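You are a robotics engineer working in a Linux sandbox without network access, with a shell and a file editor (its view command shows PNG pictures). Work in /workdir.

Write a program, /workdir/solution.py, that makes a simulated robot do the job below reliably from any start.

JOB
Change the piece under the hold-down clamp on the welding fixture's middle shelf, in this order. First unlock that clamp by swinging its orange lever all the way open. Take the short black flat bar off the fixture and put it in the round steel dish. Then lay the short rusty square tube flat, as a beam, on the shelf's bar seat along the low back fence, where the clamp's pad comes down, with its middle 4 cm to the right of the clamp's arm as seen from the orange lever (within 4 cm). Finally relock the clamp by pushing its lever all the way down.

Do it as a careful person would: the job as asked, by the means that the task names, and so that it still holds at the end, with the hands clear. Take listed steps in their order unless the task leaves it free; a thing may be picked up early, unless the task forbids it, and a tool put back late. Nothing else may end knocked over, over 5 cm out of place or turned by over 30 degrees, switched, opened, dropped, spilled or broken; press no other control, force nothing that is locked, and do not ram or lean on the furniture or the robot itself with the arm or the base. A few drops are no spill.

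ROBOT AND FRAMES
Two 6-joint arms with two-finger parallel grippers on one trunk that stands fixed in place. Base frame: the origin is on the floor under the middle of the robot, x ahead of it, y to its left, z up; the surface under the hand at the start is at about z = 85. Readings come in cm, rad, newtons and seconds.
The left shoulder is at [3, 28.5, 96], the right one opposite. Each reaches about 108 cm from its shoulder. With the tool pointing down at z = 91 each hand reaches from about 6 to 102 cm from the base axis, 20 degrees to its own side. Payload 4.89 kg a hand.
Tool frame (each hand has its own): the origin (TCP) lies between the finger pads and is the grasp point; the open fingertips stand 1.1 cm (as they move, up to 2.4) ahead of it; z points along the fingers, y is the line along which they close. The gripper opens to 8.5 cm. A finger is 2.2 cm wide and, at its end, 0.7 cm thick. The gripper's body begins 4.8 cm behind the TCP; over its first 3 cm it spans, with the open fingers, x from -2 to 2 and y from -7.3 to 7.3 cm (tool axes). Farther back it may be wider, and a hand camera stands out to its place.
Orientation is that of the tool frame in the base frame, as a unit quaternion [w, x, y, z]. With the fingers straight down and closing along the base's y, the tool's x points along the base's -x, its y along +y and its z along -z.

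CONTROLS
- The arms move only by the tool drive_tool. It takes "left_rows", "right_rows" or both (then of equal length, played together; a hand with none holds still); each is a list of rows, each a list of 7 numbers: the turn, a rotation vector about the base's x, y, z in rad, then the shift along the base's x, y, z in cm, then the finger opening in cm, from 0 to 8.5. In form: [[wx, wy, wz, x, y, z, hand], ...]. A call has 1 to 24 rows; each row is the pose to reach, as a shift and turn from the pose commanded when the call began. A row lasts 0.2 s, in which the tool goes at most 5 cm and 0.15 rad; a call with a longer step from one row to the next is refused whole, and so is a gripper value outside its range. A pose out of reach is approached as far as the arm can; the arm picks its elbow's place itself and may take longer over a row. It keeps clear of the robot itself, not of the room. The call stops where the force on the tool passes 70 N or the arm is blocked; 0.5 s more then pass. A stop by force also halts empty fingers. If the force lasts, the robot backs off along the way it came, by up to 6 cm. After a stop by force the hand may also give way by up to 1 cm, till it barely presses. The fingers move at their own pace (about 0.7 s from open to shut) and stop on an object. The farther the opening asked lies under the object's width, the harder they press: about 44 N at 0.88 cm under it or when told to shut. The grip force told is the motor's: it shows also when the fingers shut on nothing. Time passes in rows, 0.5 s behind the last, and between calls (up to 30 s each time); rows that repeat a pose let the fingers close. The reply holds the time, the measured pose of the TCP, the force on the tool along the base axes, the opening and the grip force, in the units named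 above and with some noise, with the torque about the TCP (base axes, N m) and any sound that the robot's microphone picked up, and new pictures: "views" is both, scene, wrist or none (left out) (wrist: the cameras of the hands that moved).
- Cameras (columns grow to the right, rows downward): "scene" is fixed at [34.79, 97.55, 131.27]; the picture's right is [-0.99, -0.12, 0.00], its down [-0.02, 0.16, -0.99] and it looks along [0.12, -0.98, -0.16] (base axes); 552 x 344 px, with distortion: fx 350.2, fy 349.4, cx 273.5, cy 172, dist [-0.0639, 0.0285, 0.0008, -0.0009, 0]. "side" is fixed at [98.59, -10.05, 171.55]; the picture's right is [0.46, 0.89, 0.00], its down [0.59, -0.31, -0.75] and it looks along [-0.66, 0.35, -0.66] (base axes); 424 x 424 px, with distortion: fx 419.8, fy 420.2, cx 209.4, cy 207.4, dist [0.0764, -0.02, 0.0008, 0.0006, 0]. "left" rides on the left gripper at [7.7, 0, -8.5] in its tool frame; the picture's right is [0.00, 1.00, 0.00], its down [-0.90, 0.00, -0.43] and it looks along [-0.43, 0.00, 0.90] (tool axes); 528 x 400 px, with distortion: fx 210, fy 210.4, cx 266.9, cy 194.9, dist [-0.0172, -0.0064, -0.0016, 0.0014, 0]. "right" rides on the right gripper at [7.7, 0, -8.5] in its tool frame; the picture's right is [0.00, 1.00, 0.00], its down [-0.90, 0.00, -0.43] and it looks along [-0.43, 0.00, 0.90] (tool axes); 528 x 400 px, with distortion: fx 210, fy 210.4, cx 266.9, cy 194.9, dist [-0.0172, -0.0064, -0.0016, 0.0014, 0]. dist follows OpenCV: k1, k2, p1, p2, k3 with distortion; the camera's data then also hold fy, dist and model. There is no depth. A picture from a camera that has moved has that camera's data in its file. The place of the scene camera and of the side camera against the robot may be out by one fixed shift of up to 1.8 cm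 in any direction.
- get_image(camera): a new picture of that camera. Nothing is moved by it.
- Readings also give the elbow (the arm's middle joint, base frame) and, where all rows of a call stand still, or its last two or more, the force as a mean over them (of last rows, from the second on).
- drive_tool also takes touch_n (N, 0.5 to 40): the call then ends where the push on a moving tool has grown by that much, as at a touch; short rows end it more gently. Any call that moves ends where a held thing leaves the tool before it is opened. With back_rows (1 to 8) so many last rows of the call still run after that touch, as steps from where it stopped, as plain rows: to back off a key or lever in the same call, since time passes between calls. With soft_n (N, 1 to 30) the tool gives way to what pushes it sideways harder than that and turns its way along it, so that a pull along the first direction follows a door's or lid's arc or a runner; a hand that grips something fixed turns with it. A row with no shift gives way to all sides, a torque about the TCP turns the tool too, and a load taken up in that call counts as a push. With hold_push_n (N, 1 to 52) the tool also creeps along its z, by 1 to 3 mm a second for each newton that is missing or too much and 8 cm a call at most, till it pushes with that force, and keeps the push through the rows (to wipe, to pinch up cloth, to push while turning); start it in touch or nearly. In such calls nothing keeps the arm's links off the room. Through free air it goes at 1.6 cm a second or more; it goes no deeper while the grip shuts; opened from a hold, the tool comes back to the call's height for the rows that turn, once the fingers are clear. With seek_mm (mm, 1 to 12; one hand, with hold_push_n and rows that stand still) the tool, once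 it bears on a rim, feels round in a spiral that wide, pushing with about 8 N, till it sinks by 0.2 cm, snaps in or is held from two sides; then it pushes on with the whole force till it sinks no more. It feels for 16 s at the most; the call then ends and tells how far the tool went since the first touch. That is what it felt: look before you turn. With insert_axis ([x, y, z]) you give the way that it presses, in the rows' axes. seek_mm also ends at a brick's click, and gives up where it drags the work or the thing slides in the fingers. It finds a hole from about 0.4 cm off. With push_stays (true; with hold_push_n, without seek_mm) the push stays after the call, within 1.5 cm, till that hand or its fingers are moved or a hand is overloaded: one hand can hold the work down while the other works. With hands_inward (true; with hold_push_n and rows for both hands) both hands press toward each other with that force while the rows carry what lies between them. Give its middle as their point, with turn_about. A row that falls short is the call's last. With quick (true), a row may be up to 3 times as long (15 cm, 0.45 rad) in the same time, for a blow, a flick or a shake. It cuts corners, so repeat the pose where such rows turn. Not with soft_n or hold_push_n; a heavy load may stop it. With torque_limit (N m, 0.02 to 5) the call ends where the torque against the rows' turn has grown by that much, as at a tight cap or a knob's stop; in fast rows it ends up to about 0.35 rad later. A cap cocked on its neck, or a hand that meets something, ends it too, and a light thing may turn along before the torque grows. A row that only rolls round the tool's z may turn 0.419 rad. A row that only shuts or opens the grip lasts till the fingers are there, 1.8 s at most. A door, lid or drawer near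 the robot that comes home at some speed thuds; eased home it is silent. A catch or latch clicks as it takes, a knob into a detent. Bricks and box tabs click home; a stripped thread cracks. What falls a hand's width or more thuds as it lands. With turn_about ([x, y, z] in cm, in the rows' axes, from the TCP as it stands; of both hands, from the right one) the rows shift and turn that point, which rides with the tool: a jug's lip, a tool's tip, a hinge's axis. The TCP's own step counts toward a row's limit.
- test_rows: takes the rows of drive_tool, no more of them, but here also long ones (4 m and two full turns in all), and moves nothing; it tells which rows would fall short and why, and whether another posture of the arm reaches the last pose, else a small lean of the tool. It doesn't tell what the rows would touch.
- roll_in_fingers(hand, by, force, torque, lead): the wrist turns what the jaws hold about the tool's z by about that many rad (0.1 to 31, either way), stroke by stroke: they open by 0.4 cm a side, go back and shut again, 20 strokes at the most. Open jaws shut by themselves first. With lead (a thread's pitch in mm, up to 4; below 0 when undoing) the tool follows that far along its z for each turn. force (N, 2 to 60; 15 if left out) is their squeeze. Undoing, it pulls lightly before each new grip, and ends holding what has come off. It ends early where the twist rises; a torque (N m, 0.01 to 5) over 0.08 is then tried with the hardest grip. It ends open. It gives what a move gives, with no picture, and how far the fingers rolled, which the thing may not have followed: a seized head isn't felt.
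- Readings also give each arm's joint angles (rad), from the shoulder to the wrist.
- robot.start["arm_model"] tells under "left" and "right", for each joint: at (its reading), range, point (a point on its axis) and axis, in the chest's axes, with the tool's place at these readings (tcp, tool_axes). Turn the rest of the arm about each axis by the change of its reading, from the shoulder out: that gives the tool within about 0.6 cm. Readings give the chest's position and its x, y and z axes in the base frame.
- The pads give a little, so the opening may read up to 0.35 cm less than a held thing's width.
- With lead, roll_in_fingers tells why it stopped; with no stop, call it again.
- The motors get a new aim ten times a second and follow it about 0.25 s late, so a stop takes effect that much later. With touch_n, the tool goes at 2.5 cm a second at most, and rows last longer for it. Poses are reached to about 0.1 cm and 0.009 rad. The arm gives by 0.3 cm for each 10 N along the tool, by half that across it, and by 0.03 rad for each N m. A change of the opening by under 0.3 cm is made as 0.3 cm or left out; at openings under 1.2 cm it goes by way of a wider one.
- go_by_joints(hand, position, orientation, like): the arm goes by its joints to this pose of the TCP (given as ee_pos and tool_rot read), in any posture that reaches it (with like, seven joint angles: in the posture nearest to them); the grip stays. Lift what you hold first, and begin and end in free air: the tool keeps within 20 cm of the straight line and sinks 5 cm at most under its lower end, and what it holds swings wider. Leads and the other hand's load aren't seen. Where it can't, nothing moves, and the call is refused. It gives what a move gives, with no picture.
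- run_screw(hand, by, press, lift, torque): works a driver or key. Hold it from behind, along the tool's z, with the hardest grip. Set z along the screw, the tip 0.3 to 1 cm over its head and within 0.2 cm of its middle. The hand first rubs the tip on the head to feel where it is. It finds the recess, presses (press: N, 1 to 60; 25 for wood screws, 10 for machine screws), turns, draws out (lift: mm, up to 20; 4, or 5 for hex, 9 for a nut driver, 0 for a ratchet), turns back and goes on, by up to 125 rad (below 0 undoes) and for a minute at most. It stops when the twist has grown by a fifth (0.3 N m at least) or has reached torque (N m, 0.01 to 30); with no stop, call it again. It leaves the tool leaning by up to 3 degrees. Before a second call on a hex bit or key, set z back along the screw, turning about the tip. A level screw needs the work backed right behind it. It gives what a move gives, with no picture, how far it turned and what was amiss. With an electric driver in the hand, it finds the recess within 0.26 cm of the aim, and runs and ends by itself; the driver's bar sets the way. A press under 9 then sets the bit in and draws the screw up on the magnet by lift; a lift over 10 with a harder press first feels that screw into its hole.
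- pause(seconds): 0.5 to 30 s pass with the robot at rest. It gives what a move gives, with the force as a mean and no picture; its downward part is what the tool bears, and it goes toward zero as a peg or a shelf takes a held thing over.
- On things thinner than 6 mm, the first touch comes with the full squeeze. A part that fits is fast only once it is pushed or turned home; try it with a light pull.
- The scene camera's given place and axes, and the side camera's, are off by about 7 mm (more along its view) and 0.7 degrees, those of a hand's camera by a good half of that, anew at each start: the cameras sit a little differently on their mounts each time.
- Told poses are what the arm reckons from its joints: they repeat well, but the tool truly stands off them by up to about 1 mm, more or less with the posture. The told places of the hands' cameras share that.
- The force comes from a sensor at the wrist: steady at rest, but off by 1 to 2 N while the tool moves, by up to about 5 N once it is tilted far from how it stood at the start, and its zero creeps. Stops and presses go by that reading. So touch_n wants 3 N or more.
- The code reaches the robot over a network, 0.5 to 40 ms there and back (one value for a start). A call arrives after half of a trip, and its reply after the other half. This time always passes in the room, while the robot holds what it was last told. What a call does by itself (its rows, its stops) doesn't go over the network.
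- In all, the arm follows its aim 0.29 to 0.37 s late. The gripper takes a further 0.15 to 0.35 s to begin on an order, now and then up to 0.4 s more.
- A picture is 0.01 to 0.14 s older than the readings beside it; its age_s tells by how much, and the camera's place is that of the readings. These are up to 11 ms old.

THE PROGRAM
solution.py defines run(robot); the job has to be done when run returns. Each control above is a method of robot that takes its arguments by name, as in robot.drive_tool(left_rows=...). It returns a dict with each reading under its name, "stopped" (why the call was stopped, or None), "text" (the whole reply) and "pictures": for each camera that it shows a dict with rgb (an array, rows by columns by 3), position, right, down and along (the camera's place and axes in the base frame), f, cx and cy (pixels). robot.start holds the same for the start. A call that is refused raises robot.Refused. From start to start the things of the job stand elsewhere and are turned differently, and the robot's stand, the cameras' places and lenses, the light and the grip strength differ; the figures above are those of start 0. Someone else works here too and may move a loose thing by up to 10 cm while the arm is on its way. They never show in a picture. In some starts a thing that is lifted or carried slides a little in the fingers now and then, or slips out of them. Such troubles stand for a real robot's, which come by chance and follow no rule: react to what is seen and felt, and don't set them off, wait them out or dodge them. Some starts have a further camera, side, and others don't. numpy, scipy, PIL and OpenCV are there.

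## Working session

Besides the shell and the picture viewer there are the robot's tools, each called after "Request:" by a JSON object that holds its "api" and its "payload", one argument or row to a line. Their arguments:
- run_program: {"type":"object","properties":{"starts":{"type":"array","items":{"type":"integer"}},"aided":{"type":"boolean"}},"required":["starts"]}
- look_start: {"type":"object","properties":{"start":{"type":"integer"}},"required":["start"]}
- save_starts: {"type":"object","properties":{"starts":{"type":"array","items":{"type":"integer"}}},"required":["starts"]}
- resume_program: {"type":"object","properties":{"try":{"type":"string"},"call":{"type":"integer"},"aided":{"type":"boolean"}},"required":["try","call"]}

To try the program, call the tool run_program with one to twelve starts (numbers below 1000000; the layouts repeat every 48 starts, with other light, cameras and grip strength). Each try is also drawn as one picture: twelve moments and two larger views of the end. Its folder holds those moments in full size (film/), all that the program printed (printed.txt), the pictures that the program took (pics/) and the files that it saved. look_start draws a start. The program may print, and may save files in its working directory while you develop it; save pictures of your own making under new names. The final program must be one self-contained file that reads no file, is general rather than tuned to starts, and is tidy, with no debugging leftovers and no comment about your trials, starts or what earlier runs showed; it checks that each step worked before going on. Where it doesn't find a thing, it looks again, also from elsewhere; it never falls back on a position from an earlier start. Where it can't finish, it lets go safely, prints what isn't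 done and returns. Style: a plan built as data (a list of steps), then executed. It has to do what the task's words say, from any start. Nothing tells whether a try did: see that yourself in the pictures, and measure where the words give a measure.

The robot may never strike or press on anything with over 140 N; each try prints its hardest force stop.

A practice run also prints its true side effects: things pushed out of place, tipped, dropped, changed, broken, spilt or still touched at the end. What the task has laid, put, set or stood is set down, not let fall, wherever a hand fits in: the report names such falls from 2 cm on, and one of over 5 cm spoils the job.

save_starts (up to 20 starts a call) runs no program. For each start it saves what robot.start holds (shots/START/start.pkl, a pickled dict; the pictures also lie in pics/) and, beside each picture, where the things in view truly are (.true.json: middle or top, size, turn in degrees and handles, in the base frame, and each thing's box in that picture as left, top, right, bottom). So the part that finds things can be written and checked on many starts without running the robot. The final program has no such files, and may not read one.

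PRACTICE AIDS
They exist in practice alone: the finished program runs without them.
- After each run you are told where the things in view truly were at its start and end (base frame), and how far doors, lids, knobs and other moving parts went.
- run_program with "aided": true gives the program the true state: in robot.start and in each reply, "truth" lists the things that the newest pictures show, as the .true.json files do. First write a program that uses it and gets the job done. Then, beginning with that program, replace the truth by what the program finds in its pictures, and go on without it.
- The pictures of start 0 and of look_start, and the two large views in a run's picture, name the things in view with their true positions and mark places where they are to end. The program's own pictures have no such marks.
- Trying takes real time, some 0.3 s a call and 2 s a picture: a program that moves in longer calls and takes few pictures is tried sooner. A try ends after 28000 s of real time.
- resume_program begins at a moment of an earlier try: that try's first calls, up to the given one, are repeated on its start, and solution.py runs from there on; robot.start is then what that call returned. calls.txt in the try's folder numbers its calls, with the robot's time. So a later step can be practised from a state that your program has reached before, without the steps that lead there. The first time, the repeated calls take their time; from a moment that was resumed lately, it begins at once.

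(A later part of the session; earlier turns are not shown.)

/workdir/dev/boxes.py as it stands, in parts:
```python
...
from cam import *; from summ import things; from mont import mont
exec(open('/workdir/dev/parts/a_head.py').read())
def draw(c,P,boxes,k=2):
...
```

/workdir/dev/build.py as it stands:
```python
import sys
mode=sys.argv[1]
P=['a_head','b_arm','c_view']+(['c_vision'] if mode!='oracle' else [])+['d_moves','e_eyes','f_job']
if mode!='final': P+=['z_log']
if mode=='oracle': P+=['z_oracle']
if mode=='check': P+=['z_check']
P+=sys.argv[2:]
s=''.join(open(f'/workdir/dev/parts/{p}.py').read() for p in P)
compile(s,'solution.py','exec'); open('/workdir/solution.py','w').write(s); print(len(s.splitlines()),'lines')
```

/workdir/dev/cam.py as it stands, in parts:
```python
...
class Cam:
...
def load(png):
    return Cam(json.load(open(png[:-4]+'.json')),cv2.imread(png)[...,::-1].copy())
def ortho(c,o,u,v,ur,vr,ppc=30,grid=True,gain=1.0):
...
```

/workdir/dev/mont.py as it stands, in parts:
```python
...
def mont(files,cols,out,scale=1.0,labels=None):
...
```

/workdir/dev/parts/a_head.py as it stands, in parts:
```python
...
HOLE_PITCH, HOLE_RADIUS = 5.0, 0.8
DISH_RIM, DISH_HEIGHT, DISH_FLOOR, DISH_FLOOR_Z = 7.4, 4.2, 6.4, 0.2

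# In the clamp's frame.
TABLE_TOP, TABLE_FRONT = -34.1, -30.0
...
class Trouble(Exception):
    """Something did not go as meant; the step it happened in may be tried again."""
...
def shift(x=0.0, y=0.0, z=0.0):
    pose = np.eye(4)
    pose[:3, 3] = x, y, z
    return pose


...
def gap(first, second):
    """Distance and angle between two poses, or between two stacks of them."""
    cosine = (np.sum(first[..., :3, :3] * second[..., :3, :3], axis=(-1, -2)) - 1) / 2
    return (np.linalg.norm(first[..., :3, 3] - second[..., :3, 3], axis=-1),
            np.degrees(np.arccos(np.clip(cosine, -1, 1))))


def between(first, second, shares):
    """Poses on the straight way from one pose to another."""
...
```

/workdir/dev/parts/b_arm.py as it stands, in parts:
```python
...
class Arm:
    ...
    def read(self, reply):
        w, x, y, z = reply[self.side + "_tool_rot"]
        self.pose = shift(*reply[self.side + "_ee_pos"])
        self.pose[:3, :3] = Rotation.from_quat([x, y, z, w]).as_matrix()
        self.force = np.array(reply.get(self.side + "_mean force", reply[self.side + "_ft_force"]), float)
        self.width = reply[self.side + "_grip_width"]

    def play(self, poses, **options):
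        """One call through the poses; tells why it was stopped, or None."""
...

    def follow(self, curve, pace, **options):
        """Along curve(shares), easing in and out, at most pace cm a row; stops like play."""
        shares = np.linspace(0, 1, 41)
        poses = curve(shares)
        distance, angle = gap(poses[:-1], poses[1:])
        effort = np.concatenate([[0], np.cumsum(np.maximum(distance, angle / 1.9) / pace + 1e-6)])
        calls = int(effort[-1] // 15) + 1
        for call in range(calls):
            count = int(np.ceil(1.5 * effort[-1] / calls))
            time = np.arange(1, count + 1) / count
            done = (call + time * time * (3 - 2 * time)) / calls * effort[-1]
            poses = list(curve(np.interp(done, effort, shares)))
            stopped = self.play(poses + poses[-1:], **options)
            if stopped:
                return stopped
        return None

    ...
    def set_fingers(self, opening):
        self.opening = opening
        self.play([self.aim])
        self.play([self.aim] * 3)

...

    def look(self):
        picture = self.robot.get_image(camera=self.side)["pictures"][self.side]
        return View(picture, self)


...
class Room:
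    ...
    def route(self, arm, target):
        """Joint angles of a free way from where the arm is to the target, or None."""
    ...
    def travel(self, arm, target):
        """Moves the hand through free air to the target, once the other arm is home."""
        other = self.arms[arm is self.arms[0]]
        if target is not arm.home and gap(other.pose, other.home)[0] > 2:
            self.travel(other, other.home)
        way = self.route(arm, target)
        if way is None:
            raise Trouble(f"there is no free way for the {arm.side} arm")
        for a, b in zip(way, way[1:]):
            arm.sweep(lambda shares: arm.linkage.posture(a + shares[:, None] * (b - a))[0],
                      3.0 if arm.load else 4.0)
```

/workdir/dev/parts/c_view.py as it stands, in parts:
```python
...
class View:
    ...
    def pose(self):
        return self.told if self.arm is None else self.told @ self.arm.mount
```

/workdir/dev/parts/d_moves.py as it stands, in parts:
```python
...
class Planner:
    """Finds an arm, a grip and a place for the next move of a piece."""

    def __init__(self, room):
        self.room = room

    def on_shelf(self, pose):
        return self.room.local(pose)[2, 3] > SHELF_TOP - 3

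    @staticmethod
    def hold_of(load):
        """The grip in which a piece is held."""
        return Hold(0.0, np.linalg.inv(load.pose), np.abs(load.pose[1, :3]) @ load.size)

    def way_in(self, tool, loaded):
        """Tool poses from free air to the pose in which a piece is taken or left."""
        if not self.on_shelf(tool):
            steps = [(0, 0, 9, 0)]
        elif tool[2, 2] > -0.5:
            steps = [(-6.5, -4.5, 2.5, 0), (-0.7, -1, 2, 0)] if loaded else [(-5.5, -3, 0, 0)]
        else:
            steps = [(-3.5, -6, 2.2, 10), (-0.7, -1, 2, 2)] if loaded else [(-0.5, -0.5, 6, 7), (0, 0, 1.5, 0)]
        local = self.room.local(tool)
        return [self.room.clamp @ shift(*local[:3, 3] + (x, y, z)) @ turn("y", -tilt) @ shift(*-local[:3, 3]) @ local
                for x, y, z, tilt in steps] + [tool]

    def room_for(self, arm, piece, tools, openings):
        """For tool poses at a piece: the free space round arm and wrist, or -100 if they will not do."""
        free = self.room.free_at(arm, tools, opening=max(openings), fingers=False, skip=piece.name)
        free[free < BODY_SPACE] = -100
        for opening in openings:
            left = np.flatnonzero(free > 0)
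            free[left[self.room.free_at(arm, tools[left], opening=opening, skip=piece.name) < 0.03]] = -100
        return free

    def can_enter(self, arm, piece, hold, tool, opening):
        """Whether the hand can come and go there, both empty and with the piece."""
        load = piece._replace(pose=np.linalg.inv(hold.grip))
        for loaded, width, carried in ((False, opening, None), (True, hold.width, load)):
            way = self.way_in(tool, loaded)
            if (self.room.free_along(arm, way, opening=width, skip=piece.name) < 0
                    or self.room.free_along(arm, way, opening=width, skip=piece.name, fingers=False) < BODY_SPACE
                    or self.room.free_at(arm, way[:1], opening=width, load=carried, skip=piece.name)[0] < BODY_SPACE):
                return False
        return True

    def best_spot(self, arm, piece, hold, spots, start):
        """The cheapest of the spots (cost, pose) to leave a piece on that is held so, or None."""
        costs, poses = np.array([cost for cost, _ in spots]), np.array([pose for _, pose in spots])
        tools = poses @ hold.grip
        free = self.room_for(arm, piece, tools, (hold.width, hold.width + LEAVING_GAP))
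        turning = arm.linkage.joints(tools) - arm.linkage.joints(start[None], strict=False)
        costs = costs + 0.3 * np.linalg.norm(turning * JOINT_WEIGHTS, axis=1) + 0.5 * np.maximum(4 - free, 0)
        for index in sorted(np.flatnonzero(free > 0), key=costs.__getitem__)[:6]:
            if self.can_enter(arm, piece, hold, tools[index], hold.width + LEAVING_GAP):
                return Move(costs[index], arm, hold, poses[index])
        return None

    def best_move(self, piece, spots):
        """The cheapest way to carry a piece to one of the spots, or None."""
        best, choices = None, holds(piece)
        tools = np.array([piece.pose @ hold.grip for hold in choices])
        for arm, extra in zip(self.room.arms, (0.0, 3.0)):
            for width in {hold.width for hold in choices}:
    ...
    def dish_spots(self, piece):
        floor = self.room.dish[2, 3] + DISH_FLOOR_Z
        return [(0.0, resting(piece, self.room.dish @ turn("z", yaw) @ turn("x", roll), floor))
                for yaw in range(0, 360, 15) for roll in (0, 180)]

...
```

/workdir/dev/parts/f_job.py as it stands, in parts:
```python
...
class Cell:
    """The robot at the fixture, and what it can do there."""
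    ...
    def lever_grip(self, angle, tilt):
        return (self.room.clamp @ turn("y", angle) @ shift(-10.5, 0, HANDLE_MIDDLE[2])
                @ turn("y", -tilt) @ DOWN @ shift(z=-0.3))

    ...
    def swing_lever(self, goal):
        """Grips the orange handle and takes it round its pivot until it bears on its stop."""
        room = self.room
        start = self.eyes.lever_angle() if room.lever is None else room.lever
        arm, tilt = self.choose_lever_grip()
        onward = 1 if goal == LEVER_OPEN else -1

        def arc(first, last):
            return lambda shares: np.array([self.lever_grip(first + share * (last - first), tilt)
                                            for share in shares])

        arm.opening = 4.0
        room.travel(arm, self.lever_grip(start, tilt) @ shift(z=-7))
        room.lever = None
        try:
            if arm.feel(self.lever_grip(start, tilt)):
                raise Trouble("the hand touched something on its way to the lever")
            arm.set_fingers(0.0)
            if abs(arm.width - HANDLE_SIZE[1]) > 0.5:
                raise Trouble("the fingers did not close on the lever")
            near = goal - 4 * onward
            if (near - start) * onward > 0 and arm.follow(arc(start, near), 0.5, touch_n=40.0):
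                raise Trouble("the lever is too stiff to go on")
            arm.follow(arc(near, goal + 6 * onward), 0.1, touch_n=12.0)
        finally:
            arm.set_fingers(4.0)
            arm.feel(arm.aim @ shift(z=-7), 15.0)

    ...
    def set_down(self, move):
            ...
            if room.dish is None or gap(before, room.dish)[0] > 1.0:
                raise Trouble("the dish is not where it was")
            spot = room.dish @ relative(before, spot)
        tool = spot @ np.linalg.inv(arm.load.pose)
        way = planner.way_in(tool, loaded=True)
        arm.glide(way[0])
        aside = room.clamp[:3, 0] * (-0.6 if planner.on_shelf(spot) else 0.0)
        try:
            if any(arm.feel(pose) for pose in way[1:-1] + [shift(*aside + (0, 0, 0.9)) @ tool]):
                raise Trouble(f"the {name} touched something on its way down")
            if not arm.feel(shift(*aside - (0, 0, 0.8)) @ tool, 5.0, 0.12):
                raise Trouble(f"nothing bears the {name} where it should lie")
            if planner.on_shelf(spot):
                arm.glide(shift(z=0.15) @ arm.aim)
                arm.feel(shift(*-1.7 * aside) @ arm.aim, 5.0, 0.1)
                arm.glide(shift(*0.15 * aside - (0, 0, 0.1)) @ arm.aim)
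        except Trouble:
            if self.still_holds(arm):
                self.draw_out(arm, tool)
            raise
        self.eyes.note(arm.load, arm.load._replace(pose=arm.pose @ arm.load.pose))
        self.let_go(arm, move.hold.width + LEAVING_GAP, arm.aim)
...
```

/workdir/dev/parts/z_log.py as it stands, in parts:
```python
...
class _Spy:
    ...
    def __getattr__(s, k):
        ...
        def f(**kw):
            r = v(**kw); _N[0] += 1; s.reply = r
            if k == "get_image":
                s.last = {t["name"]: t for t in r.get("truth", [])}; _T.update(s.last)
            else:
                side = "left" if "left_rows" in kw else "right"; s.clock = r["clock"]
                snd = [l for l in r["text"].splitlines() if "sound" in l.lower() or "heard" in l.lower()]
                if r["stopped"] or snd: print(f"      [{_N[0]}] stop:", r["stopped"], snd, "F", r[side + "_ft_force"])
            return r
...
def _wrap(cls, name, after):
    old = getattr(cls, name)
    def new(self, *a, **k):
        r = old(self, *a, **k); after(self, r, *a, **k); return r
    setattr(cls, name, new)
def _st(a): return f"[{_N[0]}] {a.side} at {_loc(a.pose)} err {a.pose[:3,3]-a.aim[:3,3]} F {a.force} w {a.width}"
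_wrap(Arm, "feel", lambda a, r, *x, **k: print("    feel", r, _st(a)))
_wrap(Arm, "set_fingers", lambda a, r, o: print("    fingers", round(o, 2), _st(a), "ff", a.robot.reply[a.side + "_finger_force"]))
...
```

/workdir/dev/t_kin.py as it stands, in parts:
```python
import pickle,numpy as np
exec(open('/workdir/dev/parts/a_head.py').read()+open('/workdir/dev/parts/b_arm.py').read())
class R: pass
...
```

```bash
cd /workdir; head -70 runs/008_start0/printed.txt | cut -c1-220; echo; head -40 runs/008_start3/printed.txt | cut -c1-220
```

```text
    look [1]
    look [2]
    travel [5] right at [-30.91 -64.8   14.9 ] err [-0.01  0.    0.  ] F [0.6 1.  0. ] w 8.52 z [ 0.  0. -1.] clk 4.7
    travel [6] left at [-27.51   4.27  -3.68] err [-0.01 -0.01  0.03] F [0.4 0.1 0.1] w 8.52 z [ 0.26 -0.   -0.97] clk 7.5
    look [7]
    travel [8] left at [-20.25 -13.98  -2.02] err [-0.03  0.02  0.01] F [0.1 0.2 0.2] w 8.52 z [-0. -0. -1.] clk 10.5
    look [9]
    travel [10] left at [-19.29 -34.3   -2.01] err [-0.01 -0.02  0.02] F [-0.6  0.8  0.3] w 8.52 z [ 0.    0.01 -1.  ] clk 13.4
    look [11]
    travel [12] left at [-3.73 -8.02  7.89] err [-0.06 -0.01  0.04] F [0.9 1.4 0.1] w 8.52 z [ 0.47  0.34 -0.81] clk 17.0
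    look [13]
    travel [14] left at [-4.83 -1.36  8.48] err [-0.04 -0.04  0.05] F [ 1.2  0.6 -1. ] w 8.52 z [ 0.5   0.   -0.87] clk 21.8
    look [15]
    lever -0.0
    true square tube (array([-18.6,  -4. , -32.8]), -91.0, 0)
    true flat bar (array([ 9.1, -3.8, -6.2]), -90.0, 0)
Done: find the fixture.
    travel [17] left at [-16.82   0.04   1.06] err [0.   0.04 0.11] F [ 2.6  1.3 -2.3] w 4.0 z [ 0.87  0.   -0.5 ] clk 28.1
    feel False [18] left at [-10.8   -0.06  -2.48] err [-0.04 -0.06  0.07] F [ 2.8  1.3 -2.9] w 4.0
    fingers 0.0 [20] left at [-10.8   -0.03  -2.49] err [-0.04 -0.03  0.06] F [ 2.53  2.44 -2.69] w 1.16 ff 43.4
    fingers 4.0 [30] left at [-7.62 -0.01  7.94] err [-0.61 -0.01 -0.61] F [-0.36  0.57  0.24] w 4.0 ff 0.3
    feel False [31] left at [-6.55  0.   15.54] err [-0.03  0.    0.  ] F [-0.3  0.7  0.4] w 4.0
    travel [32] left at [-13.01  -4.75  14.83] err [-0.04  0.05  0.03] F [0.5 1.8 0. ] w 8.48 z [ 0.47  0.34 -0.81] clk 89.9
    look [33]
    lever 58.0
Done: unlock the middle clamp.
    LIFT flat bar [ 9.1 -3.8 -6.2] left grip [ 3.5  -0.    1.93] z [-0.  0. -1.] spot [-16.9 -26.  -33.3]
    travel [34] left at [ 8.56 -7.77  1.71] err [-0.04  0.03 -0.02] F [-0.3  0.4 -0.2] w 5.41 z [ 0.12  0.   -0.99] clk 93.0
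    look [35]
    true flat bar (array([ 9.1, -3.8, -6.2]), -90.0, 0)
    feel False [37] left at [ 9.15 -7.3  -2.76] err [0.05 0.   0.01] F [0.2 0.6 0.8] w 5.41
    feel False [38] left at [ 9.13 -7.3  -4.28] err [ 0.03  0.   -0.01] F [-0.7  0.1  0.7] w 5.41
    fingers 0.0 [40] left at [ 9.13 -7.3  -4.28] err [ 0.03  0.   -0.01] F [-0.4   0.37  0.68] w 3.2 ff 43.5
    feel False [41] left at [ 8.43 -8.28 -2.21] err [0.03 0.02 0.06] F [-0.3  0.8 -4.1] w 3.2
    feel False [42] left at [  5.58 -13.28  -2.04] err [-0.02  0.02  0.03] F [ 0.7  1.3 -3.8] w 3.2
    travel [44] left at [-16.   -29.4  -22.33] err [-0.01 -0.02  0.04] F [ 0.4  0.7 -3.1] w 3.2 z [ 0.  0. -1.] clk 115.3
    look [45]
    held [-3.51  0.01  1.87] nominal [-3.5  -0.    1.93] yaw -75.0 tilt 0 [94.3, 95.5]
      [48] stop: stopped in row 12 (left hand): the force on the tool changed by as much as was asked; the commanded pose now lies on the row's line, as far along as the tool got [] F [0.3, 1.2, -2.0]
    feel True [48] left at [-15.95 -29.38 -29.79] err [0. 0. 0.] F [ 0.3  1.2 -2. ] w 3.2
    feel False [50] left at [-16.02 -29.45 -22.45] err [-0.03 -0.05 -0.02] F [-0.1  0.1 -3.6] w 3.2
Trying to put the flat bar in the dish: the flat bar touched something on its way down.
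    travel [52] left at [-16.02 -29.45 -22.45] err [-0.03 -0.05 -0.02] F [ 0.02  0.12 -3.59] w 3.2 z [ 0. -0. -1.] clk 131.5
    look [53]
    held [-3.47 -0.03  1.94] nominal [-3.51 -0.    1.87] yaw -75.0 tilt 0 [94.1, 95.4]
      [56] stop: stopped in row 11 (left hand): the force on the tool changed by as much as was asked; the commanded pose now lies on the row's line, as far along as the tool got [] F [0.0, -0.2, -2.2]
    feel True [56] left at [-16.05 -29.42 -29.5 ] err [0. 0. 0.] F [ 0.  -0.2 -2.2] w 3.2
    feel False [58] left at [-16.01 -29.31 -22.37] err [-0.01  0.04 -0.01] F [ 0.2  0.6 -3.6] w 3.2
Trying to put the flat bar in the dish: the flat bar touched something on its way down.
    travel [60] left at [-16.01 -29.31 -22.37] err [-0.01  0.04 -0.01] F [ 0.14  0.51 -3.71] w 3.2 z [-0.01 -0.01 -1.  ] clk 147.3
    look [61]
    held [-3.53 -0.03  2.22] nominal [-3.47 -0.    1.94] yaw -75.0 tilt 4 [93.5, 95.6]
      [64] stop: stopped in row 12 (left hand): the force on the tool changed by as much as was asked; the commanded pose now lies on the row's line, as far along as the tool got [] F [0.4, 0.4, -2.2]
    feel True [64] left at [-15.98 -29.4  -29.47] err [0. 0. 0.] F [ 0.4  0.4 -2.2] w 3.2
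    feel False [66] left at [-15.96 -29.41 -22.16] err [ 0.03  0.   -0.08] F [ 0.   0.4 -3.5] w 3.2
Trying to put the flat bar in the dish: the flat bar touched something on its way down.
    travel [68] left at [-15.96 -29.41 -22.16] err [ 0.03  0.   -0.08] F [-0.03  0.66 -3.61] w 3.2 z [-0.   -0.01 -1.  ] clk 163.6
    look [69]
    held [-3.55  0.03  2.22] nominal [-3.53 -0.    2.22] yaw -75.0 tilt 4 [93.7, 95.8]
      [72] stop: stopped in row 12 (left hand): the force on the tool changed by as much as was asked; the commanded pose now lies on the row's line, as far along as the tool got [] F [0.7, -1.7, -2.2]
    feel True [72] left at [-15.97 -29.38 -29.5 ] err [0. 0. 0.] F [ 0.7 -1.7 -2.2] w 3.2
    feel False [74] left at [-15.97 -29.25 -22.04] err [0.01 0.08 0.04] F [ 0.   0.2 -3.6] w 3.2
Trying to put the flat bar in the dish: the flat bar touched something on its way down.
    travel [76] left at [-15.97 -29.25 -22.05] err [0.01 0.08 0.03] F [-0.05  0.23 -3.78] w 3.2 z [-0.   -0.01 -1.  ] clk 179.8
    look [77]
    held [-3.49 -0.    2.23] nominal [-3.55 -0.    2.22] yaw -75.0 tilt 4 [93.7, 95.9]
      [80] stop: stopped in row 12 (left hand): the force on the tool changed by as much as was asked; the commanded pose now lies on the row's line, as far along as the tool got [] F [0.8, -1.7, -1.7]
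    feel True [80] left at [-15.99 -29.15 -29.43] err [0. 0. 0.] F [ 0.8 -1.7 -1.7] w 3.2
    feel False [82] left at [-15.99 -29.15 -22.13] err [ 0.01  0.02 -0.06] F [-0.2  0.5 -3.8] w 3.2
Trying to put the flat bar in the dish: the flat bar touched something on its way down.

    look [1]
    look [2]
    travel [5] right at [-60.84 -59.77  14.89] err [ 0.06  0.03 -0.01] F [-0.1 -0.2  0.3] w 8.52 z [ 0.  0. -1.] clk 4.4
    travel [6] left at [-27.53   4.26  -3.67] err [-0.03 -0.02  0.04] F [ 0.8  0.1 -0.8] w 8.52 z [ 0.26 -0.   -0.97] clk 7.9
    look [7]
    travel [8] left at [-20.24 -14.    -2.01] err [-0.02 -0.    0.02] F [ 0.9  0.1 -0.5] w 8.52 z [-0. -0. -1.] clk 10.9
    look [9]
    travel [10] left at [-27.51 -34.3   -3.73] err [-0.01 -0.02 -0.02] F [1.5 0.6 0.7] w 8.52 z [ 0.26  0.   -0.97] clk 14.0
    look [11]
    travel [12] left at [-7.19 -7.99  5.39] err [0.01 0.02 0.03] F [ 0.7 -0.9  1.2] w 8.52 z [ 0.66  0.34 -0.66] clk 17.8
    look [13]
    travel [14] left at [-4.8  -1.29  8.43] err [-0.01  0.03  0.  ] F [ 1.6  1.1 -0.6] w 8.52 z [ 0.5   0.   -0.87] clk 22.4
    look [15]
    lever -0.0
    true square tube (array([-14.5,   0.9, -32.8]), 80.0, 0)
    true flat bar (array([ 9.1, -3.8, -6.2]), -90.0, 0)
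Done: find the fixture.
    travel [17] left at [-17.64   0.02  -1.19] err [ 0.    0.02 -0.01] F [4.  1.7 2. ] w 4.04 z [ 0.98  0.   -0.21] clk 28.3
    feel False [18] left at [-10.79  -0.01  -2.62] err [ 0.   -0.01  0.02] F [3.7 1.5 1. ] w 4.04
    fingers 0.0 [20] left at [-10.78  -0.02  -2.62] err [ 0.01 -0.02  0.02] F [3.41 1.02 1.17] w 1.16 ff 28.7
    fingers 4.0 [30] left at [-7.57 -0.02  8.  ] err [-0.47 -0.02 -0.54] F [ 0.43  0.38 -0.11] w 4.0 ff 0.2
    feel False [31] left at [-7.91  0.   11.39] err [ 0.89  0.   -3.95] F [0.7 0.2 0.6] w 4.0
Trying to unlock the middle clamp: the left arm was held up: it fell short of its aim.
    travel [34] left at [-12.95  -4.79  14.81] err [0.02 0.01 0.01] F [0.8 0.5 1. ] w 8.52 z [ 0.47  0.34 -0.81] clk 91.4
    look [35]
    lever 58.0
    travel [36] left at [-10.32  -0.03  14.32] err [ 0.03 -0.03 -0.01] F [1.  0.4 0.2] w 4.04 z [ 0.34 -0.   -0.94] clk 96.2
    feel False [37] left at [-7.94  0.04  7.78] err [0.02 0.04 0.02] F [0.8 0.7 0.2] w 4.04
    fingers 0.0 [39] left at [-7.95 -0.01  7.78] err [ 0.01 -0.01  0.02] F [ 0.63  0.66 -0.1 ] w 1.16 ff 28.7
    fingers 4.0 [45] left at [-7.59 -0.01  7.99] err [-0.49 -0.01 -0.55] F [0.49 0.48 0.17] w 4.0 ff 0.2
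    feel False [46] left at [-7.93  0.08 11.47] err [ 0.87  0.08 -3.87] F [1.2 0.5 0. ] w 4.0
Trying to unlock the middle clamp: the left arm was held up: it fell short of its aim.
    travel [49] left at [-13.08  -4.77  14.81] err [-0.11  0.03  0.01] F [-0.1 -0.5  1.1] w 8.52 z [ 0.47  0.34 -0.81] clk 138.3
    look [50]
    lever 58.0
    travel [51] left at [-10.36   0.07  14.36] err [-0.01  0.07  0.03] F [ 0.7  0.9 -0.2] w 4.0 z [ 0.34  0.   -0.94] clk 143.1
    feel False [52] left at [-8.02  0.04  7.79] err [-0.06  0.04  0.03] F [1.1 0.6 0.3] w 4.0
    fingers 0.0 [54] left at [-8.03 -0.01  7.79] err [-0.07 -0.01  0.03] F [ 1.12 -0.97  0.65] w 1.16 ff 29.0
    fingers 4.0 [60] left at [-7.62 -0.01  8.01] err [-0.52 -0.01 -0.53] F [ 0.17  0.5  -0.39] w 4.0 ff 0.0
    feel False [61] left at [-7.96  0.09 11.42] err [ 0.84  0.09 -3.92] F [ 0.7 -0.2  0.3] w 4.0
```

```bash
cd /workdir; sed -n 18,32p runs/008_start0/calls.txt | cut -c1-400; python - <<'E'
import sys; sys.path.insert(0,'dev')
from cam import *; from mont import mont
ims=[]
for n in (45,53,77):
    c=load(f'runs/008_start0/pics/{n:03d}_left.png'); ims.append(c.rgb[...,::-1])
for n,z in ((45,85.2),(45,89.2),(11,89.2)):
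    c=load(f'runs/008_start0/pics/{n:03d}_left.png'); ims.append(ortho(c,(38,-7.2,z),(0,1,0),(1,0,0),(-9,9),(-9,9),28))
mont(ims,3,'dev/m1.png')
E
```

```text
18 33.3 s drive_tool
19 34.7 s drive_tool
20 35.9 s drive_tool
21 41.1 s drive_tool
22 46.3 s drive_tool
23 51.5 s drive_tool
24 56.7 s drive_tool
25 61.5 s drive_tool
26 66.3 s drive_tool
27 71.1 s drive_tool
28 75.9 s drive_tool
29 78.2 s drive_tool
30 79.4 s drive_tool
31 84.6 s drive_tool
32 89.9 s drive_toolTraceback (most recent call last):
  File "<stdin>", line 5, in <module>
  File "/workdir/dev/cam.py", line 19, in load
    return Cam(json.load(open(png[:-4]+'.json')),cv2.imread(png)[...,::-1].copy())
                         ~~~~^^^^^^^^^^^^^^^^^^
FileNotFoundError: [Errno 2] No such file or directory: 'runs/008_start0/pics/045_left.json'
```

View /workdir/dev/m1.png

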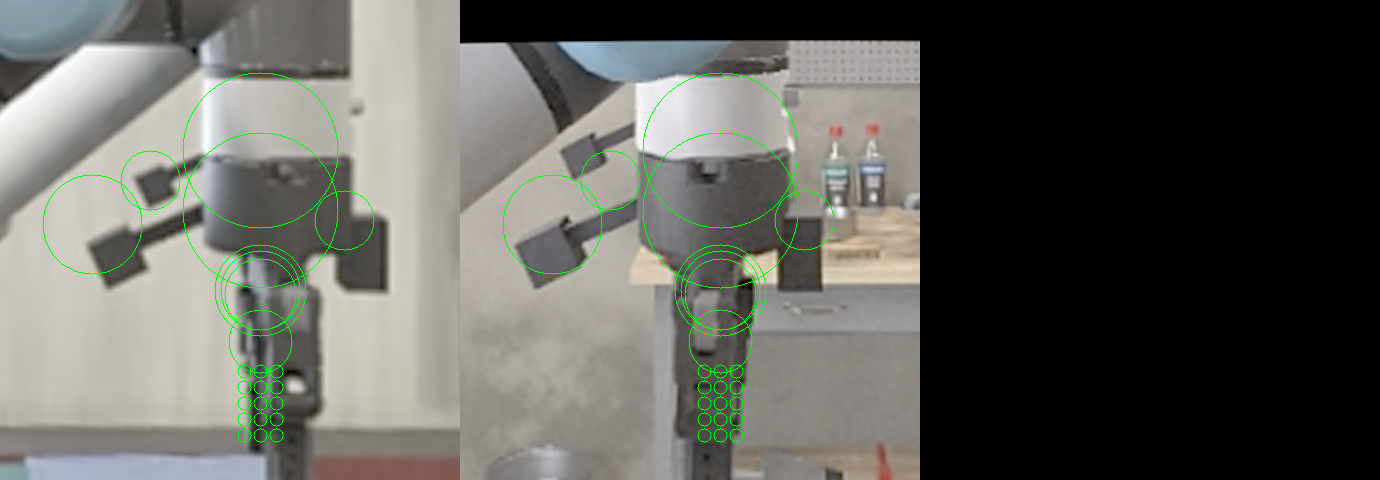

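```bash
cd /workdir; ls runs/008_start0 runs/008_start0/pics; cat > dev/lv.py <<'E'
import pickle,glob,sys,numpy as np
sys.path.insert(0,'/workdir/dev')
from cam import *; from mont import mont
def pv(run,n):
    return pickle.load(open(glob.glob(f'/workdir/runs/{run}*/view_{n:03d}.pkl')[0],'rb'))
def cv_(run,n): return Cam(pv(run,n)['pic'])
E
python - <<'E'
import sys; sys.path.insert(0,'dev')
from lv import *
ims=[]
for n in (45,53,77):
    c=cv_('008_start0',n); ims.append(c.rgb[...,::-1])
for n,z in ((45,85.2),(45,89.2),(11,89.2)):
    c=cv_('008_start0',n); ims.append(ortho(c,(38,-7.2,z),(0,1,0),(1,0,0),(-9,9),(-9,9),28))
mont(ims,3,'dev/m1.png')
E
```

```text
runs/008_start0:
calls.txt
film
film.png
pics
printed.txt
solution.py
view_001.pkl
view_002.pkl
view_007.pkl
view_009.pkl
view_011.pkl
view_013.pkl
view_015.pkl
view_033.pkl
view_035.pkl
view_045.pkl
view_053.pkl
view_061.pkl
view_069.pkl
view_077.pkl
view_085.pkl
view_093.pkl
view_101.pkl
view_109.pkl
view_117.pkl
view_125.pkl
view_133.pkl
view_141.pkl
view_149.pkl
view_159.pkl
view_169.pkl
view_179.pkl

runs/008_start0/pics:
000_left.json
000_left.png
000_right.json
000_right.png
000_scene.json
000_scene.png
000_side.json
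000_side.png
001_left.json
001_left.png
002_right.json
002_right.png
003_scene.json
003_scene.png
004_side.json
004_side.png
008_left.json
008_left.png
010_left.json
010_left.png
013_left.json
013_left.png
015_left.json
015_left.png
018_left.json
018_left.png
046_left.json
046_left.png
048_left.json
048_left.png
061_left.json
061_left.png
071_left.json
071_left.png
081_left.json
081_left.png
091_left.json
091_left.png
100_left.json
100_left.png
109_left.json
109_left.png
119_left.json
119_left.png
128_left.json
128_left.png
137_left.json
137_left.png
146_left.json
146_left.png
155_left.json
155_left.png
164_left.json
164_left.png
173_left.json
173_left.png
182_left.json
182_left.png
193_left.json
193_left.png
204_left.json
204_left.png
215_left.json
215_left.png
```

View /workdir/dev/m1.png

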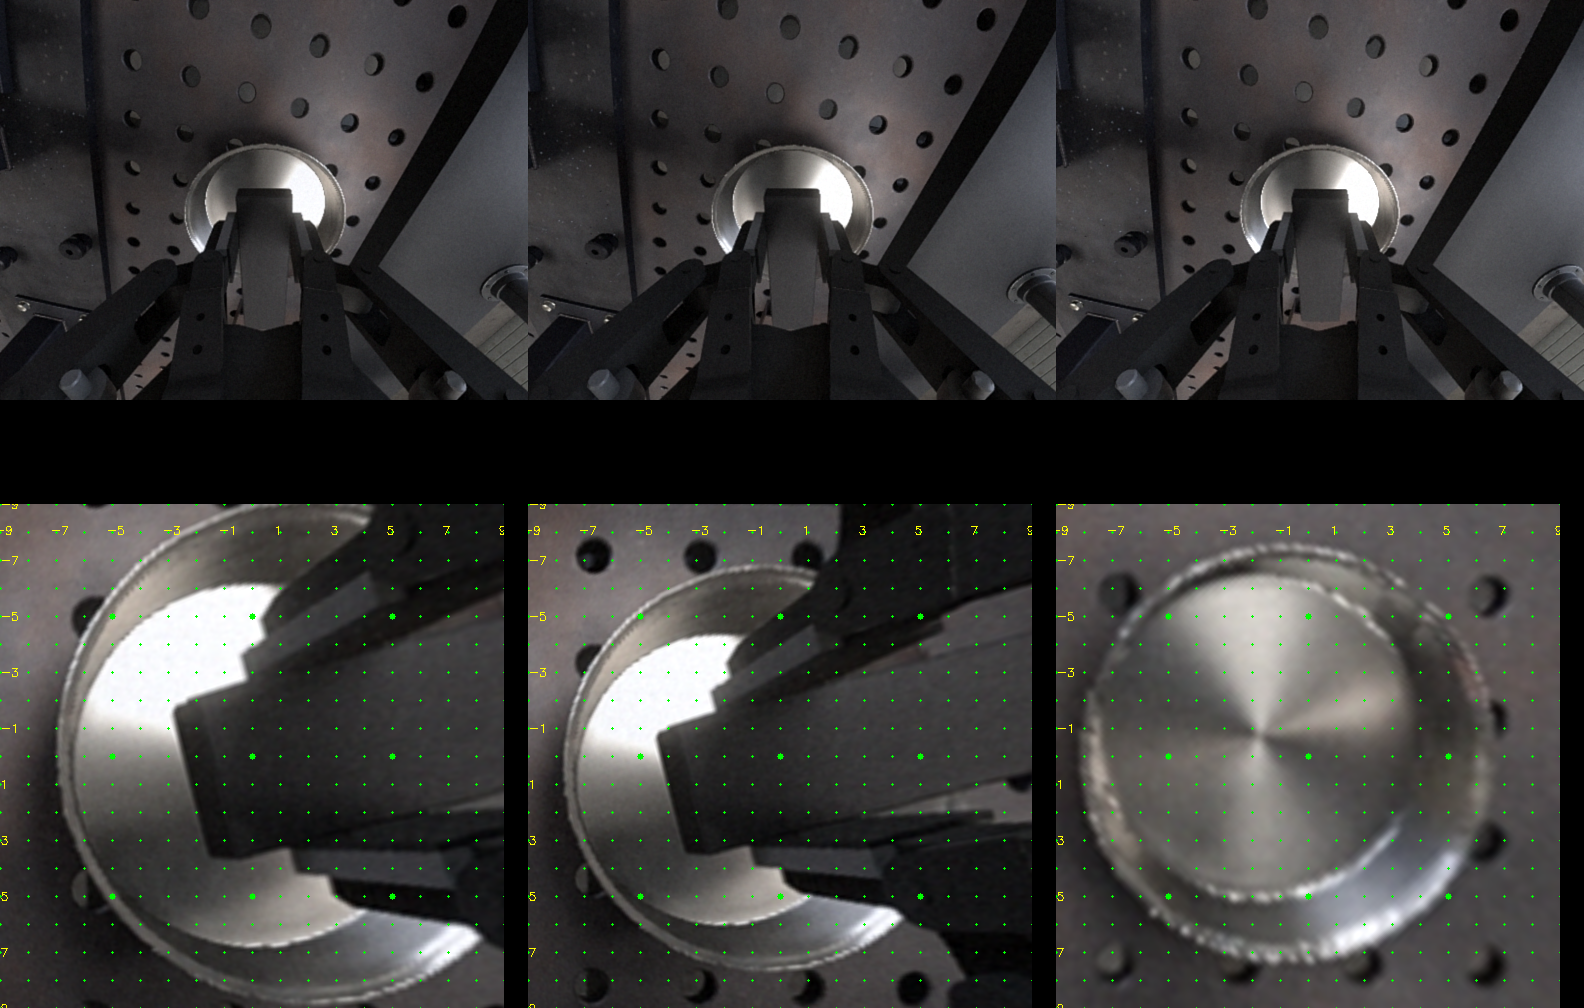

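```bash
cd /workdir; cat > dev/parts/z_x.py <<'E'


def run(robot):
    cell = Cell(_Spy(robot)); room = cell.room; room.clamp = shift(54.9, 18.8, 119.1); arm = room.arms[0]
    arm.opening = 0.0
    print(robot.start["text"])
    for a in (55, 57, 59, 61, 63):
        g = cell.lever_grip(a, 60)
        arm.play(list(between(arm.aim, g, np.linspace(0, 1, 9)[1:])) + [g] * 3, touch_n=12.0)
        print(a, _st(arm)); print(arm.robot.reply["text"])
    arm.set_fingers(4.0); print(arm.robot.reply["text"])
E
python dev/build.py oracle z_x
```

```text
1133 lines
```

Request:
{"api": "resume_program", "payload": {
  "try": "008_start0",
  "call": 24,
  "aided": true
}}

```text
start 0: the program ran to its end; ended at 74 s after 7 calls; force stops 0; side effects: none; picture: runs/009_start0/film.png
truly, at the start (base frame, cm): middle clamp lever middle [47.8, 18.8, 116.8], turned to -0.0 degrees (shut 0.0, open 58.0); flat bar middle [64.0, 15.0, 112.9], turned -90.0 degrees; steel parts dish middle [38.0, -7.2, 87.1], turned -80.0 degrees; rusty tube end middle [36.3, 14.8, 86.3], turned -91.0 degrees; crossbar seat top [65.4, 20.1, 112.3], turned -90.0 degrees; right clamp bar middle [61.3, -11.0, 138.7], turned to 0.0 degrees (shut -1.0, open 82.0); right push clamp lever middle [64.7, -18.6, 133.5], turned to 0.0 degrees (shut 0.0, open 98.0); middle clamp bar middle [61.4, 18.8, 118.2], turned to -0.0 degrees (shut -1.0, open 82.0); left clamp bar middle [61.3, 51.2, 138.1], turned to 0.0 degrees (shut -1.0, open 82.0); foot plate middle [65.9, -7.6, 104.8], turned -90.0 degrees; left push clamp lever middle [62.1, 53.6, 133.6], turned to 98.0 degrees (shut 0.0, open 98.0)
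truly, at the end (base frame, cm): middle clamp lever middle [49.2, 18.8, 123.9], turned to 58.0 degrees (shut 0.0, open 58.0); flat bar middle [64.0, 15.0, 112.9], turned -90.0 degrees; steel parts dish middle [38.0, -7.2, 87.1], turned -80.0 degrees; rusty tube end middle [36.3, 14.8, 86.3], turned -91.0 degrees; crossbar seat top [65.4, 20.1, 112.3], turned -90.0 degrees; middle clamp bar middle [57.1, 18.8, 122.4], turned to 79.8 degrees (shut -1.0, open 82.0); welding fixture middle [63.7, 19.8, 115.6], turned -90.0 degrees; right clamp bar middle [61.3, -11.0, 138.7], turned to -0.0 degrees (shut -1.0, open 82.0); left clamp bar middle [61.3, 51.2, 138.1], turned to -0.0 degrees (shut -1.0, open 82.0); left push clamp lever middle [62.1, 53.6, 133.6], turned to 98.0 degrees (shut 0.0, open 98.0); left push clamp plunger middle [66.1, 52.0, 133.6], slid to 1.21 (shut -0.1, open 1.4); foot plate middle [65.9, -7.6, 104.8], turned -90.0 degrees; foot plate middle [65.4, 46.8, 104.8], turned -90.0 degrees; right push clamp lever middle [64.7, -18.6, 133.5], turned to 0.0 degrees (shut 0.0, open 98.0); foot plate middle [32.4, -45.0, 91.3], turned -90.0 degrees; foot plate middle [33.3, -45.2, 90.7], turned -90.0 degrees
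truly, parts that move: middle clamp lever turns from 0 (shut) to 58 (open) degrees: -0 at the start, -0 to 58 on the way, 58 at the end; right clamp bar turns from -1 (shut) to 82 (open) degrees: 0 at the start, 0 to 0 on the way, -0 at the end; right push clamp lever turns from 0 (shut) to 98 (open) degrees: 0 at the start, 0 to 0 on the way, 0 at the end; middle clamp bar turns from -1 (shut) to 82 (open) degrees: -0 at the start, -0 to 79.8 on the way, 79.8 at the end; left clamp bar turns from -1 (shut) to 82 (open) degrees: 0 at the start, 0 to 0 on the way, -0 at the end; left push clamp lever turns from 0 (shut) to 98 (open) degrees: 98 at the start, 98 to 98 on the way, 98 at the end; left push clamp plunger slides from -1 (shut) to 14 (open) mm: 12.1 at the start, 12.1 to 12.1 on the way, 12.1 at the end
rce: 43.8
left_joint angles: [0.223, -0.028, 0.0, 1.264, 1.213, 1.566, 0.223]
left_elbow: [4.7, 41.62, 138.5]
right_ee_pos: [23.92, -45.98, 134.0]
right_tool_rot: [0.0, 0.0, 1.0, 0.0]
right_ft_force: [-0.1, 0.2, -0.1]
right_mean force: [-0.09, 0.55, -0.38]
right_torque: [-0.03, -0.01, 0.0]
right_grip_width: 8.52
right_finger_force: 0.0
right_joint angles: [-1.033, -0.628, 0.0, 1.41, 0.782, 1.571, -1.033]
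right_elbow: [-6.2, -20.22, 130.39]
left joints allow a turn about the tool's z of: [3.142, -2.793]
chest position: [-0.05, -0.01, 95.99]
chest axes: [[1.0, 0.0, 0.0004], [0.0, 1.0, 0.0], [-0.0004, 0.0, 1.0]]
63 [5] left at [-7.67 -0.03  7.93] err [-0.51 -0.03 -0.5 ] F [-20.01   1.34 -11.89] w 1.16
clock: 70.7
left_ee_pos: [47.23, 18.77, 127.03]
left_tool_rot: [-0.031, 0.0, 1.0, 0.002]
left_ft_force: [-20.2, 1.4, -12.3]
left_mean force: [-20.01, 1.34, -11.89]
left_torque: [-0.16, 0.09, -0.01]
left_grip_width: 1.16
left_finger_force: 44.2
left_joint angles: [0.22, 0.0, 0.0, 1.223, 1.162, 1.56, 0.218]
left_elbow: [5.9, 41.28, 138.51]
right_ee_pos: [23.91, -45.97, 134.01]
right_tool_rot: [0.0, 0.0, 1.0, 0.0]
right_ft_force: [0.3, 1.0, -0.3]
right_mean force: [0.03, 0.74, -0.33]
right_torque: [-0.14, 0.06, 0.0]
right_grip_width: 8.52
right_finger_force: 0.0
right_joint angles: [-1.033, -0.628, 0.0, 1.41, 0.782, 1.571, -1.033]
right_elbow: [-6.2, -20.22, 130.39]
left joints allow a turn about the tool's z of: [3.142, -2.793]
chest position: [-0.06, -0.0, 95.99]
chest axes: [[1.0, 0.0, 0.0006], [0.0, 1.0, -0.0001], [-0.0006, 0.0001, 1.0]]
    fingers 4.0 [7] left at [-7.67 -0.02  7.93] err [-0.51 -0.02 -0.5 ] F [-0.54  0.3   0.2 ] w 4.0 ff 0.1
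clock: 74.2
left_ee_pos: [47.23, 18.78, 127.03]
left_tool_rot: [-0.032, 0.0, 0.999, 0.001]
left_ft_force: [-0.2, 0.2, 0.0]
left_mean force: [-0.54, 0.3, 0.2]
left_torque: [-0.05, -0.05, -0.01]
left_grip_width: 4.0
left_finger_force: 0.1
left_joint angles: [0.22, 0.0, 0.0, 1.225, 1.161, 1.559, 0.218]
left_elbow: [5.82, 41.29, 138.52]
right_ee_pos: [23.97, -45.98, 133.99]
right_tool_rot: [0.0, 0.0, 1.0, 0.0]
right_ft_force: [0.0, 0.9, -0.3]
right_mean force: [-0.04, 0.91, -0.24]
right_torque: [-0.14, 0.0, 0.01]
right_grip_width: 8.52
right_finger_force: 0.0
right_joint angles: [-1.033, -0.628, 0.0, 1.41, 0.782, 1.571, -1.033]
right_elbow: [-6.2, -20.22, 130.39]
left joints allow a turn about the tool's z of: [3.142, -2.793]
chest position: [-0.01, -0.01, 95.99]
chest axes: [[1.0, 0.0, 0.0], [0.0, 1.0, 0.0], [0.0, 0.0, 1.0]]
```

```bash
cd /workdir; grep -E "^(5|6)[0-9] |fingers" runs/009_start0/printed.txt; awk '/^61 /,/^63 /' runs/009_start0/printed.txt | head -12
```

```text
55 [1] left at [-8.32  0.    7.4 ] err [-0.06  0.    0.05] F [-5.93 -1.16  0.13] w 1.16
57 [2] left at [-8.07 -0.01  7.67] err [-0.07 -0.01  0.03] F [-6.11 -0.4   0.13] w 1.16
59 [3] left at [-7.87 -0.02  7.87] err [-0.14 -0.02 -0.04] F [-7.21  0.39 -0.47] w 1.16
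61 [4] left at [-7.76  0.    7.88] err [-0.31  0.   -0.29] F [-14.16  -0.27  -7.78] w 1.16
63 [5] left at [-7.67 -0.03  7.93] err [-0.51 -0.03 -0.5 ] F [-20.01   1.34 -11.89] w 1.16
    fingers 4.0 [7] left at [-7.67 -0.02  7.93] err [-0.51 -0.02 -0.5 ] F [-0.54  0.3   0.2 ] w 4.0 ff 0.1
61 [4] left at [-7.76  0.    7.88] err [-0.31  0.   -0.29] F [-14.16  -0.27  -7.78] w 1.16
clock: 67.9
left_ee_pos: [47.14, 18.8, 126.98]
left_tool_rot: [-0.011, 0.0, 1.0, 0.0]
left_ft_force: [-13.8, -0.3, -7.5]
left_mean force: [-14.16, -0.27, -7.78]
left_torque: [-0.07, 0.14, 0.02]
left_grip_width: 1.16
left_finger_force: 43.8
left_joint angles: [0.223, -0.028, 0.0, 1.264, 1.213, 1.566, 0.223]
left_elbow: [4.7, 41.62, 138.5]
right_ee_pos: [23.92, -45.98, 134.0]
```

```bash
cd /workdir; python - <<'E'
p='dev/parts/b_arm.py'; s=open(p).read()
old=s[s.index("    def follow(self"):s.index("    def look(self")]
new='''    @staticmethod
    def effort(curve):
        """Shares of a curve of poses, and the way in cm up to each; a turn counts as way too."""
        shares = np.linspace(0, 1, 41)
        poses = curve(shares)
        distance, angle = gap(poses[:-1], poses[1:])
        return shares, np.concatenate([[0], np.cumsum(np.maximum(distance, angle / 1.9) + 1e-6)])

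    def sweep(self, curve, pace):
        """Through free air along curve(shares), easing in and out, at most pace cm a row."""
        shares, way = self.effort(curve)
        calls = int(way[-1] / pace // 15) + 1
        count = int(np.ceil(1.5 * way[-1] / pace / calls))
        time = np.arange(1, count + 1) / count
        for call in range(calls):
            poses = list(curve(np.interp((call + time * time * (3 - 2 * time)) / calls * way[-1], way, shares)))
            stopped = self.play(poses + poses[-1:])
            if stopped:
                raise Trouble(f"the {self.side} arm was held up: {stopped}")
        if gap(self.pose, self.aim)[0] > 0.25:
            self.play([self.aim] * 4)
        if gap(self.pose, self.aim)[0] > 1.0:
            self.aim = self.pose
            raise Trouble(f"the {self.side} arm fell short of its aim")

    def glide(self, target, pace=2.5):
        start = self.aim
        self.sweep(lambda shares: between(start, target, shares), pace)

    def feel_along(self, curve, newtons, pace):
        """Along a short curve in one call, unless something is touched; tells whether it was."""
        count = int(np.clip(np.ceil(self.effort(curve)[1][-1] / pace), 2, 22))
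        poses = list(curve(np.arange(1, count + 1) / count))
        return bool(self.play(poses + poses[-1:] * 2, touch_n=newtons))

    def feel(self, target, newtons=6.0, pace=0.5):
        start = self.aim
        return self.feel_along(lambda shares: between(start, target, shares), newtons, pace)

    def set_fingers(self, opening):
        widening, self.opening = opening > self.opening, opening
        self.play([self.aim])
        self.play([self.aim] * 3)
        if widening:        # on letting go the robot stays where it stands
            self.aim = self.pose

'''
s=s.replace(old,new)
s=s.replace('''        way = self.route(arm, target)
        if way is None:''','''        arm.aim = arm.pose
        way = self.route(arm, target)
        if way is None:''')
open(p,'w').write(s)
p='dev/parts/f_job.py'; s=open(p).read()
s=s.replace("arm.follow(arc(start, near), 0.5, touch_n=40.0)","arm.feel_along(arc(start, near), 40.0, 0.5)").replace("arm.follow(arc(near, goal + 6 * onward), 0.1, touch_n=12.0)","arm.feel_along(arc(near, goal + 6 * onward), 12.0, 0.1)")
old=s[s.index("            if any(arm.feel(pose) for pose in way[1:-1] + "):s.index("            if planner.on_shelf(spot):\n                arm.glide(shift(z=0.15)")]
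new='''            if any(arm.feel(pose) for pose in way[1:-1]):
                raise Trouble(f"the {name} touched something on its way down")
            if not any(arm.feel(shift(*aside + (0, 0, z)) @ tool, 5.0, 0.12) for z in (0.5, -2.2)):
                raise Trouble(f"nothing bears the {name} where it should lie")
            if arm.pose[2, 3] > tool[2, 3] + 1.2:
                raise Trouble(f"the {name} came to bear too high up")
'''
s=s.replace(old,new)
open(p,'w').write(s)
p='dev/parts/d_moves.py'; s=open(p).read()
s=s.replace("steps = [(0, 0, 9, 0)]","steps = [(0, 0, 9, 0), (0, 0, 2.7, 0)]").replace("floor = self.room.dish[2, 3] + DISH_FLOOR_Z","floor = self.room.dish[2, 3] + DISH_SEAT_Z")
open(p,'w').write(s)
p='dev/parts/a_head.py'; s=open(p).read()
s=s.replace("DISH_RIM, DISH_HEIGHT, DISH_FLOOR, DISH_FLOOR_Z = 7.4, 4.2, 6.4, 0.2\n","DISH_RIM, DISH_HEIGHT, DISH_FLOOR, DISH_FLOOR_Z = 7.4, 4.2, 6.4, 0.2\nDISH_SEAT_Z = 2.0       # the bar is longer than the floor is wide and bears on the wall this high up\n")
open(p,'w').write(s)
p='dev/parts/z_log.py'; s=open(p).read()
s=s.replace('_wrap(Arm, "feel", ','_wrap(Arm, "feel_along", ').replace('''print(f"      [{_N[0]}] stop:", r["stopped"], snd''','''print(f"      [{_N[0]}] stop:", (r["stopped"] or "").split(";")[0].replace("the force on the tool changed by as much as was asked", "touch"), snd''')
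open(p,'w').write(s)
E
python dev/build.py oracle
```

```text
1127 lines
```

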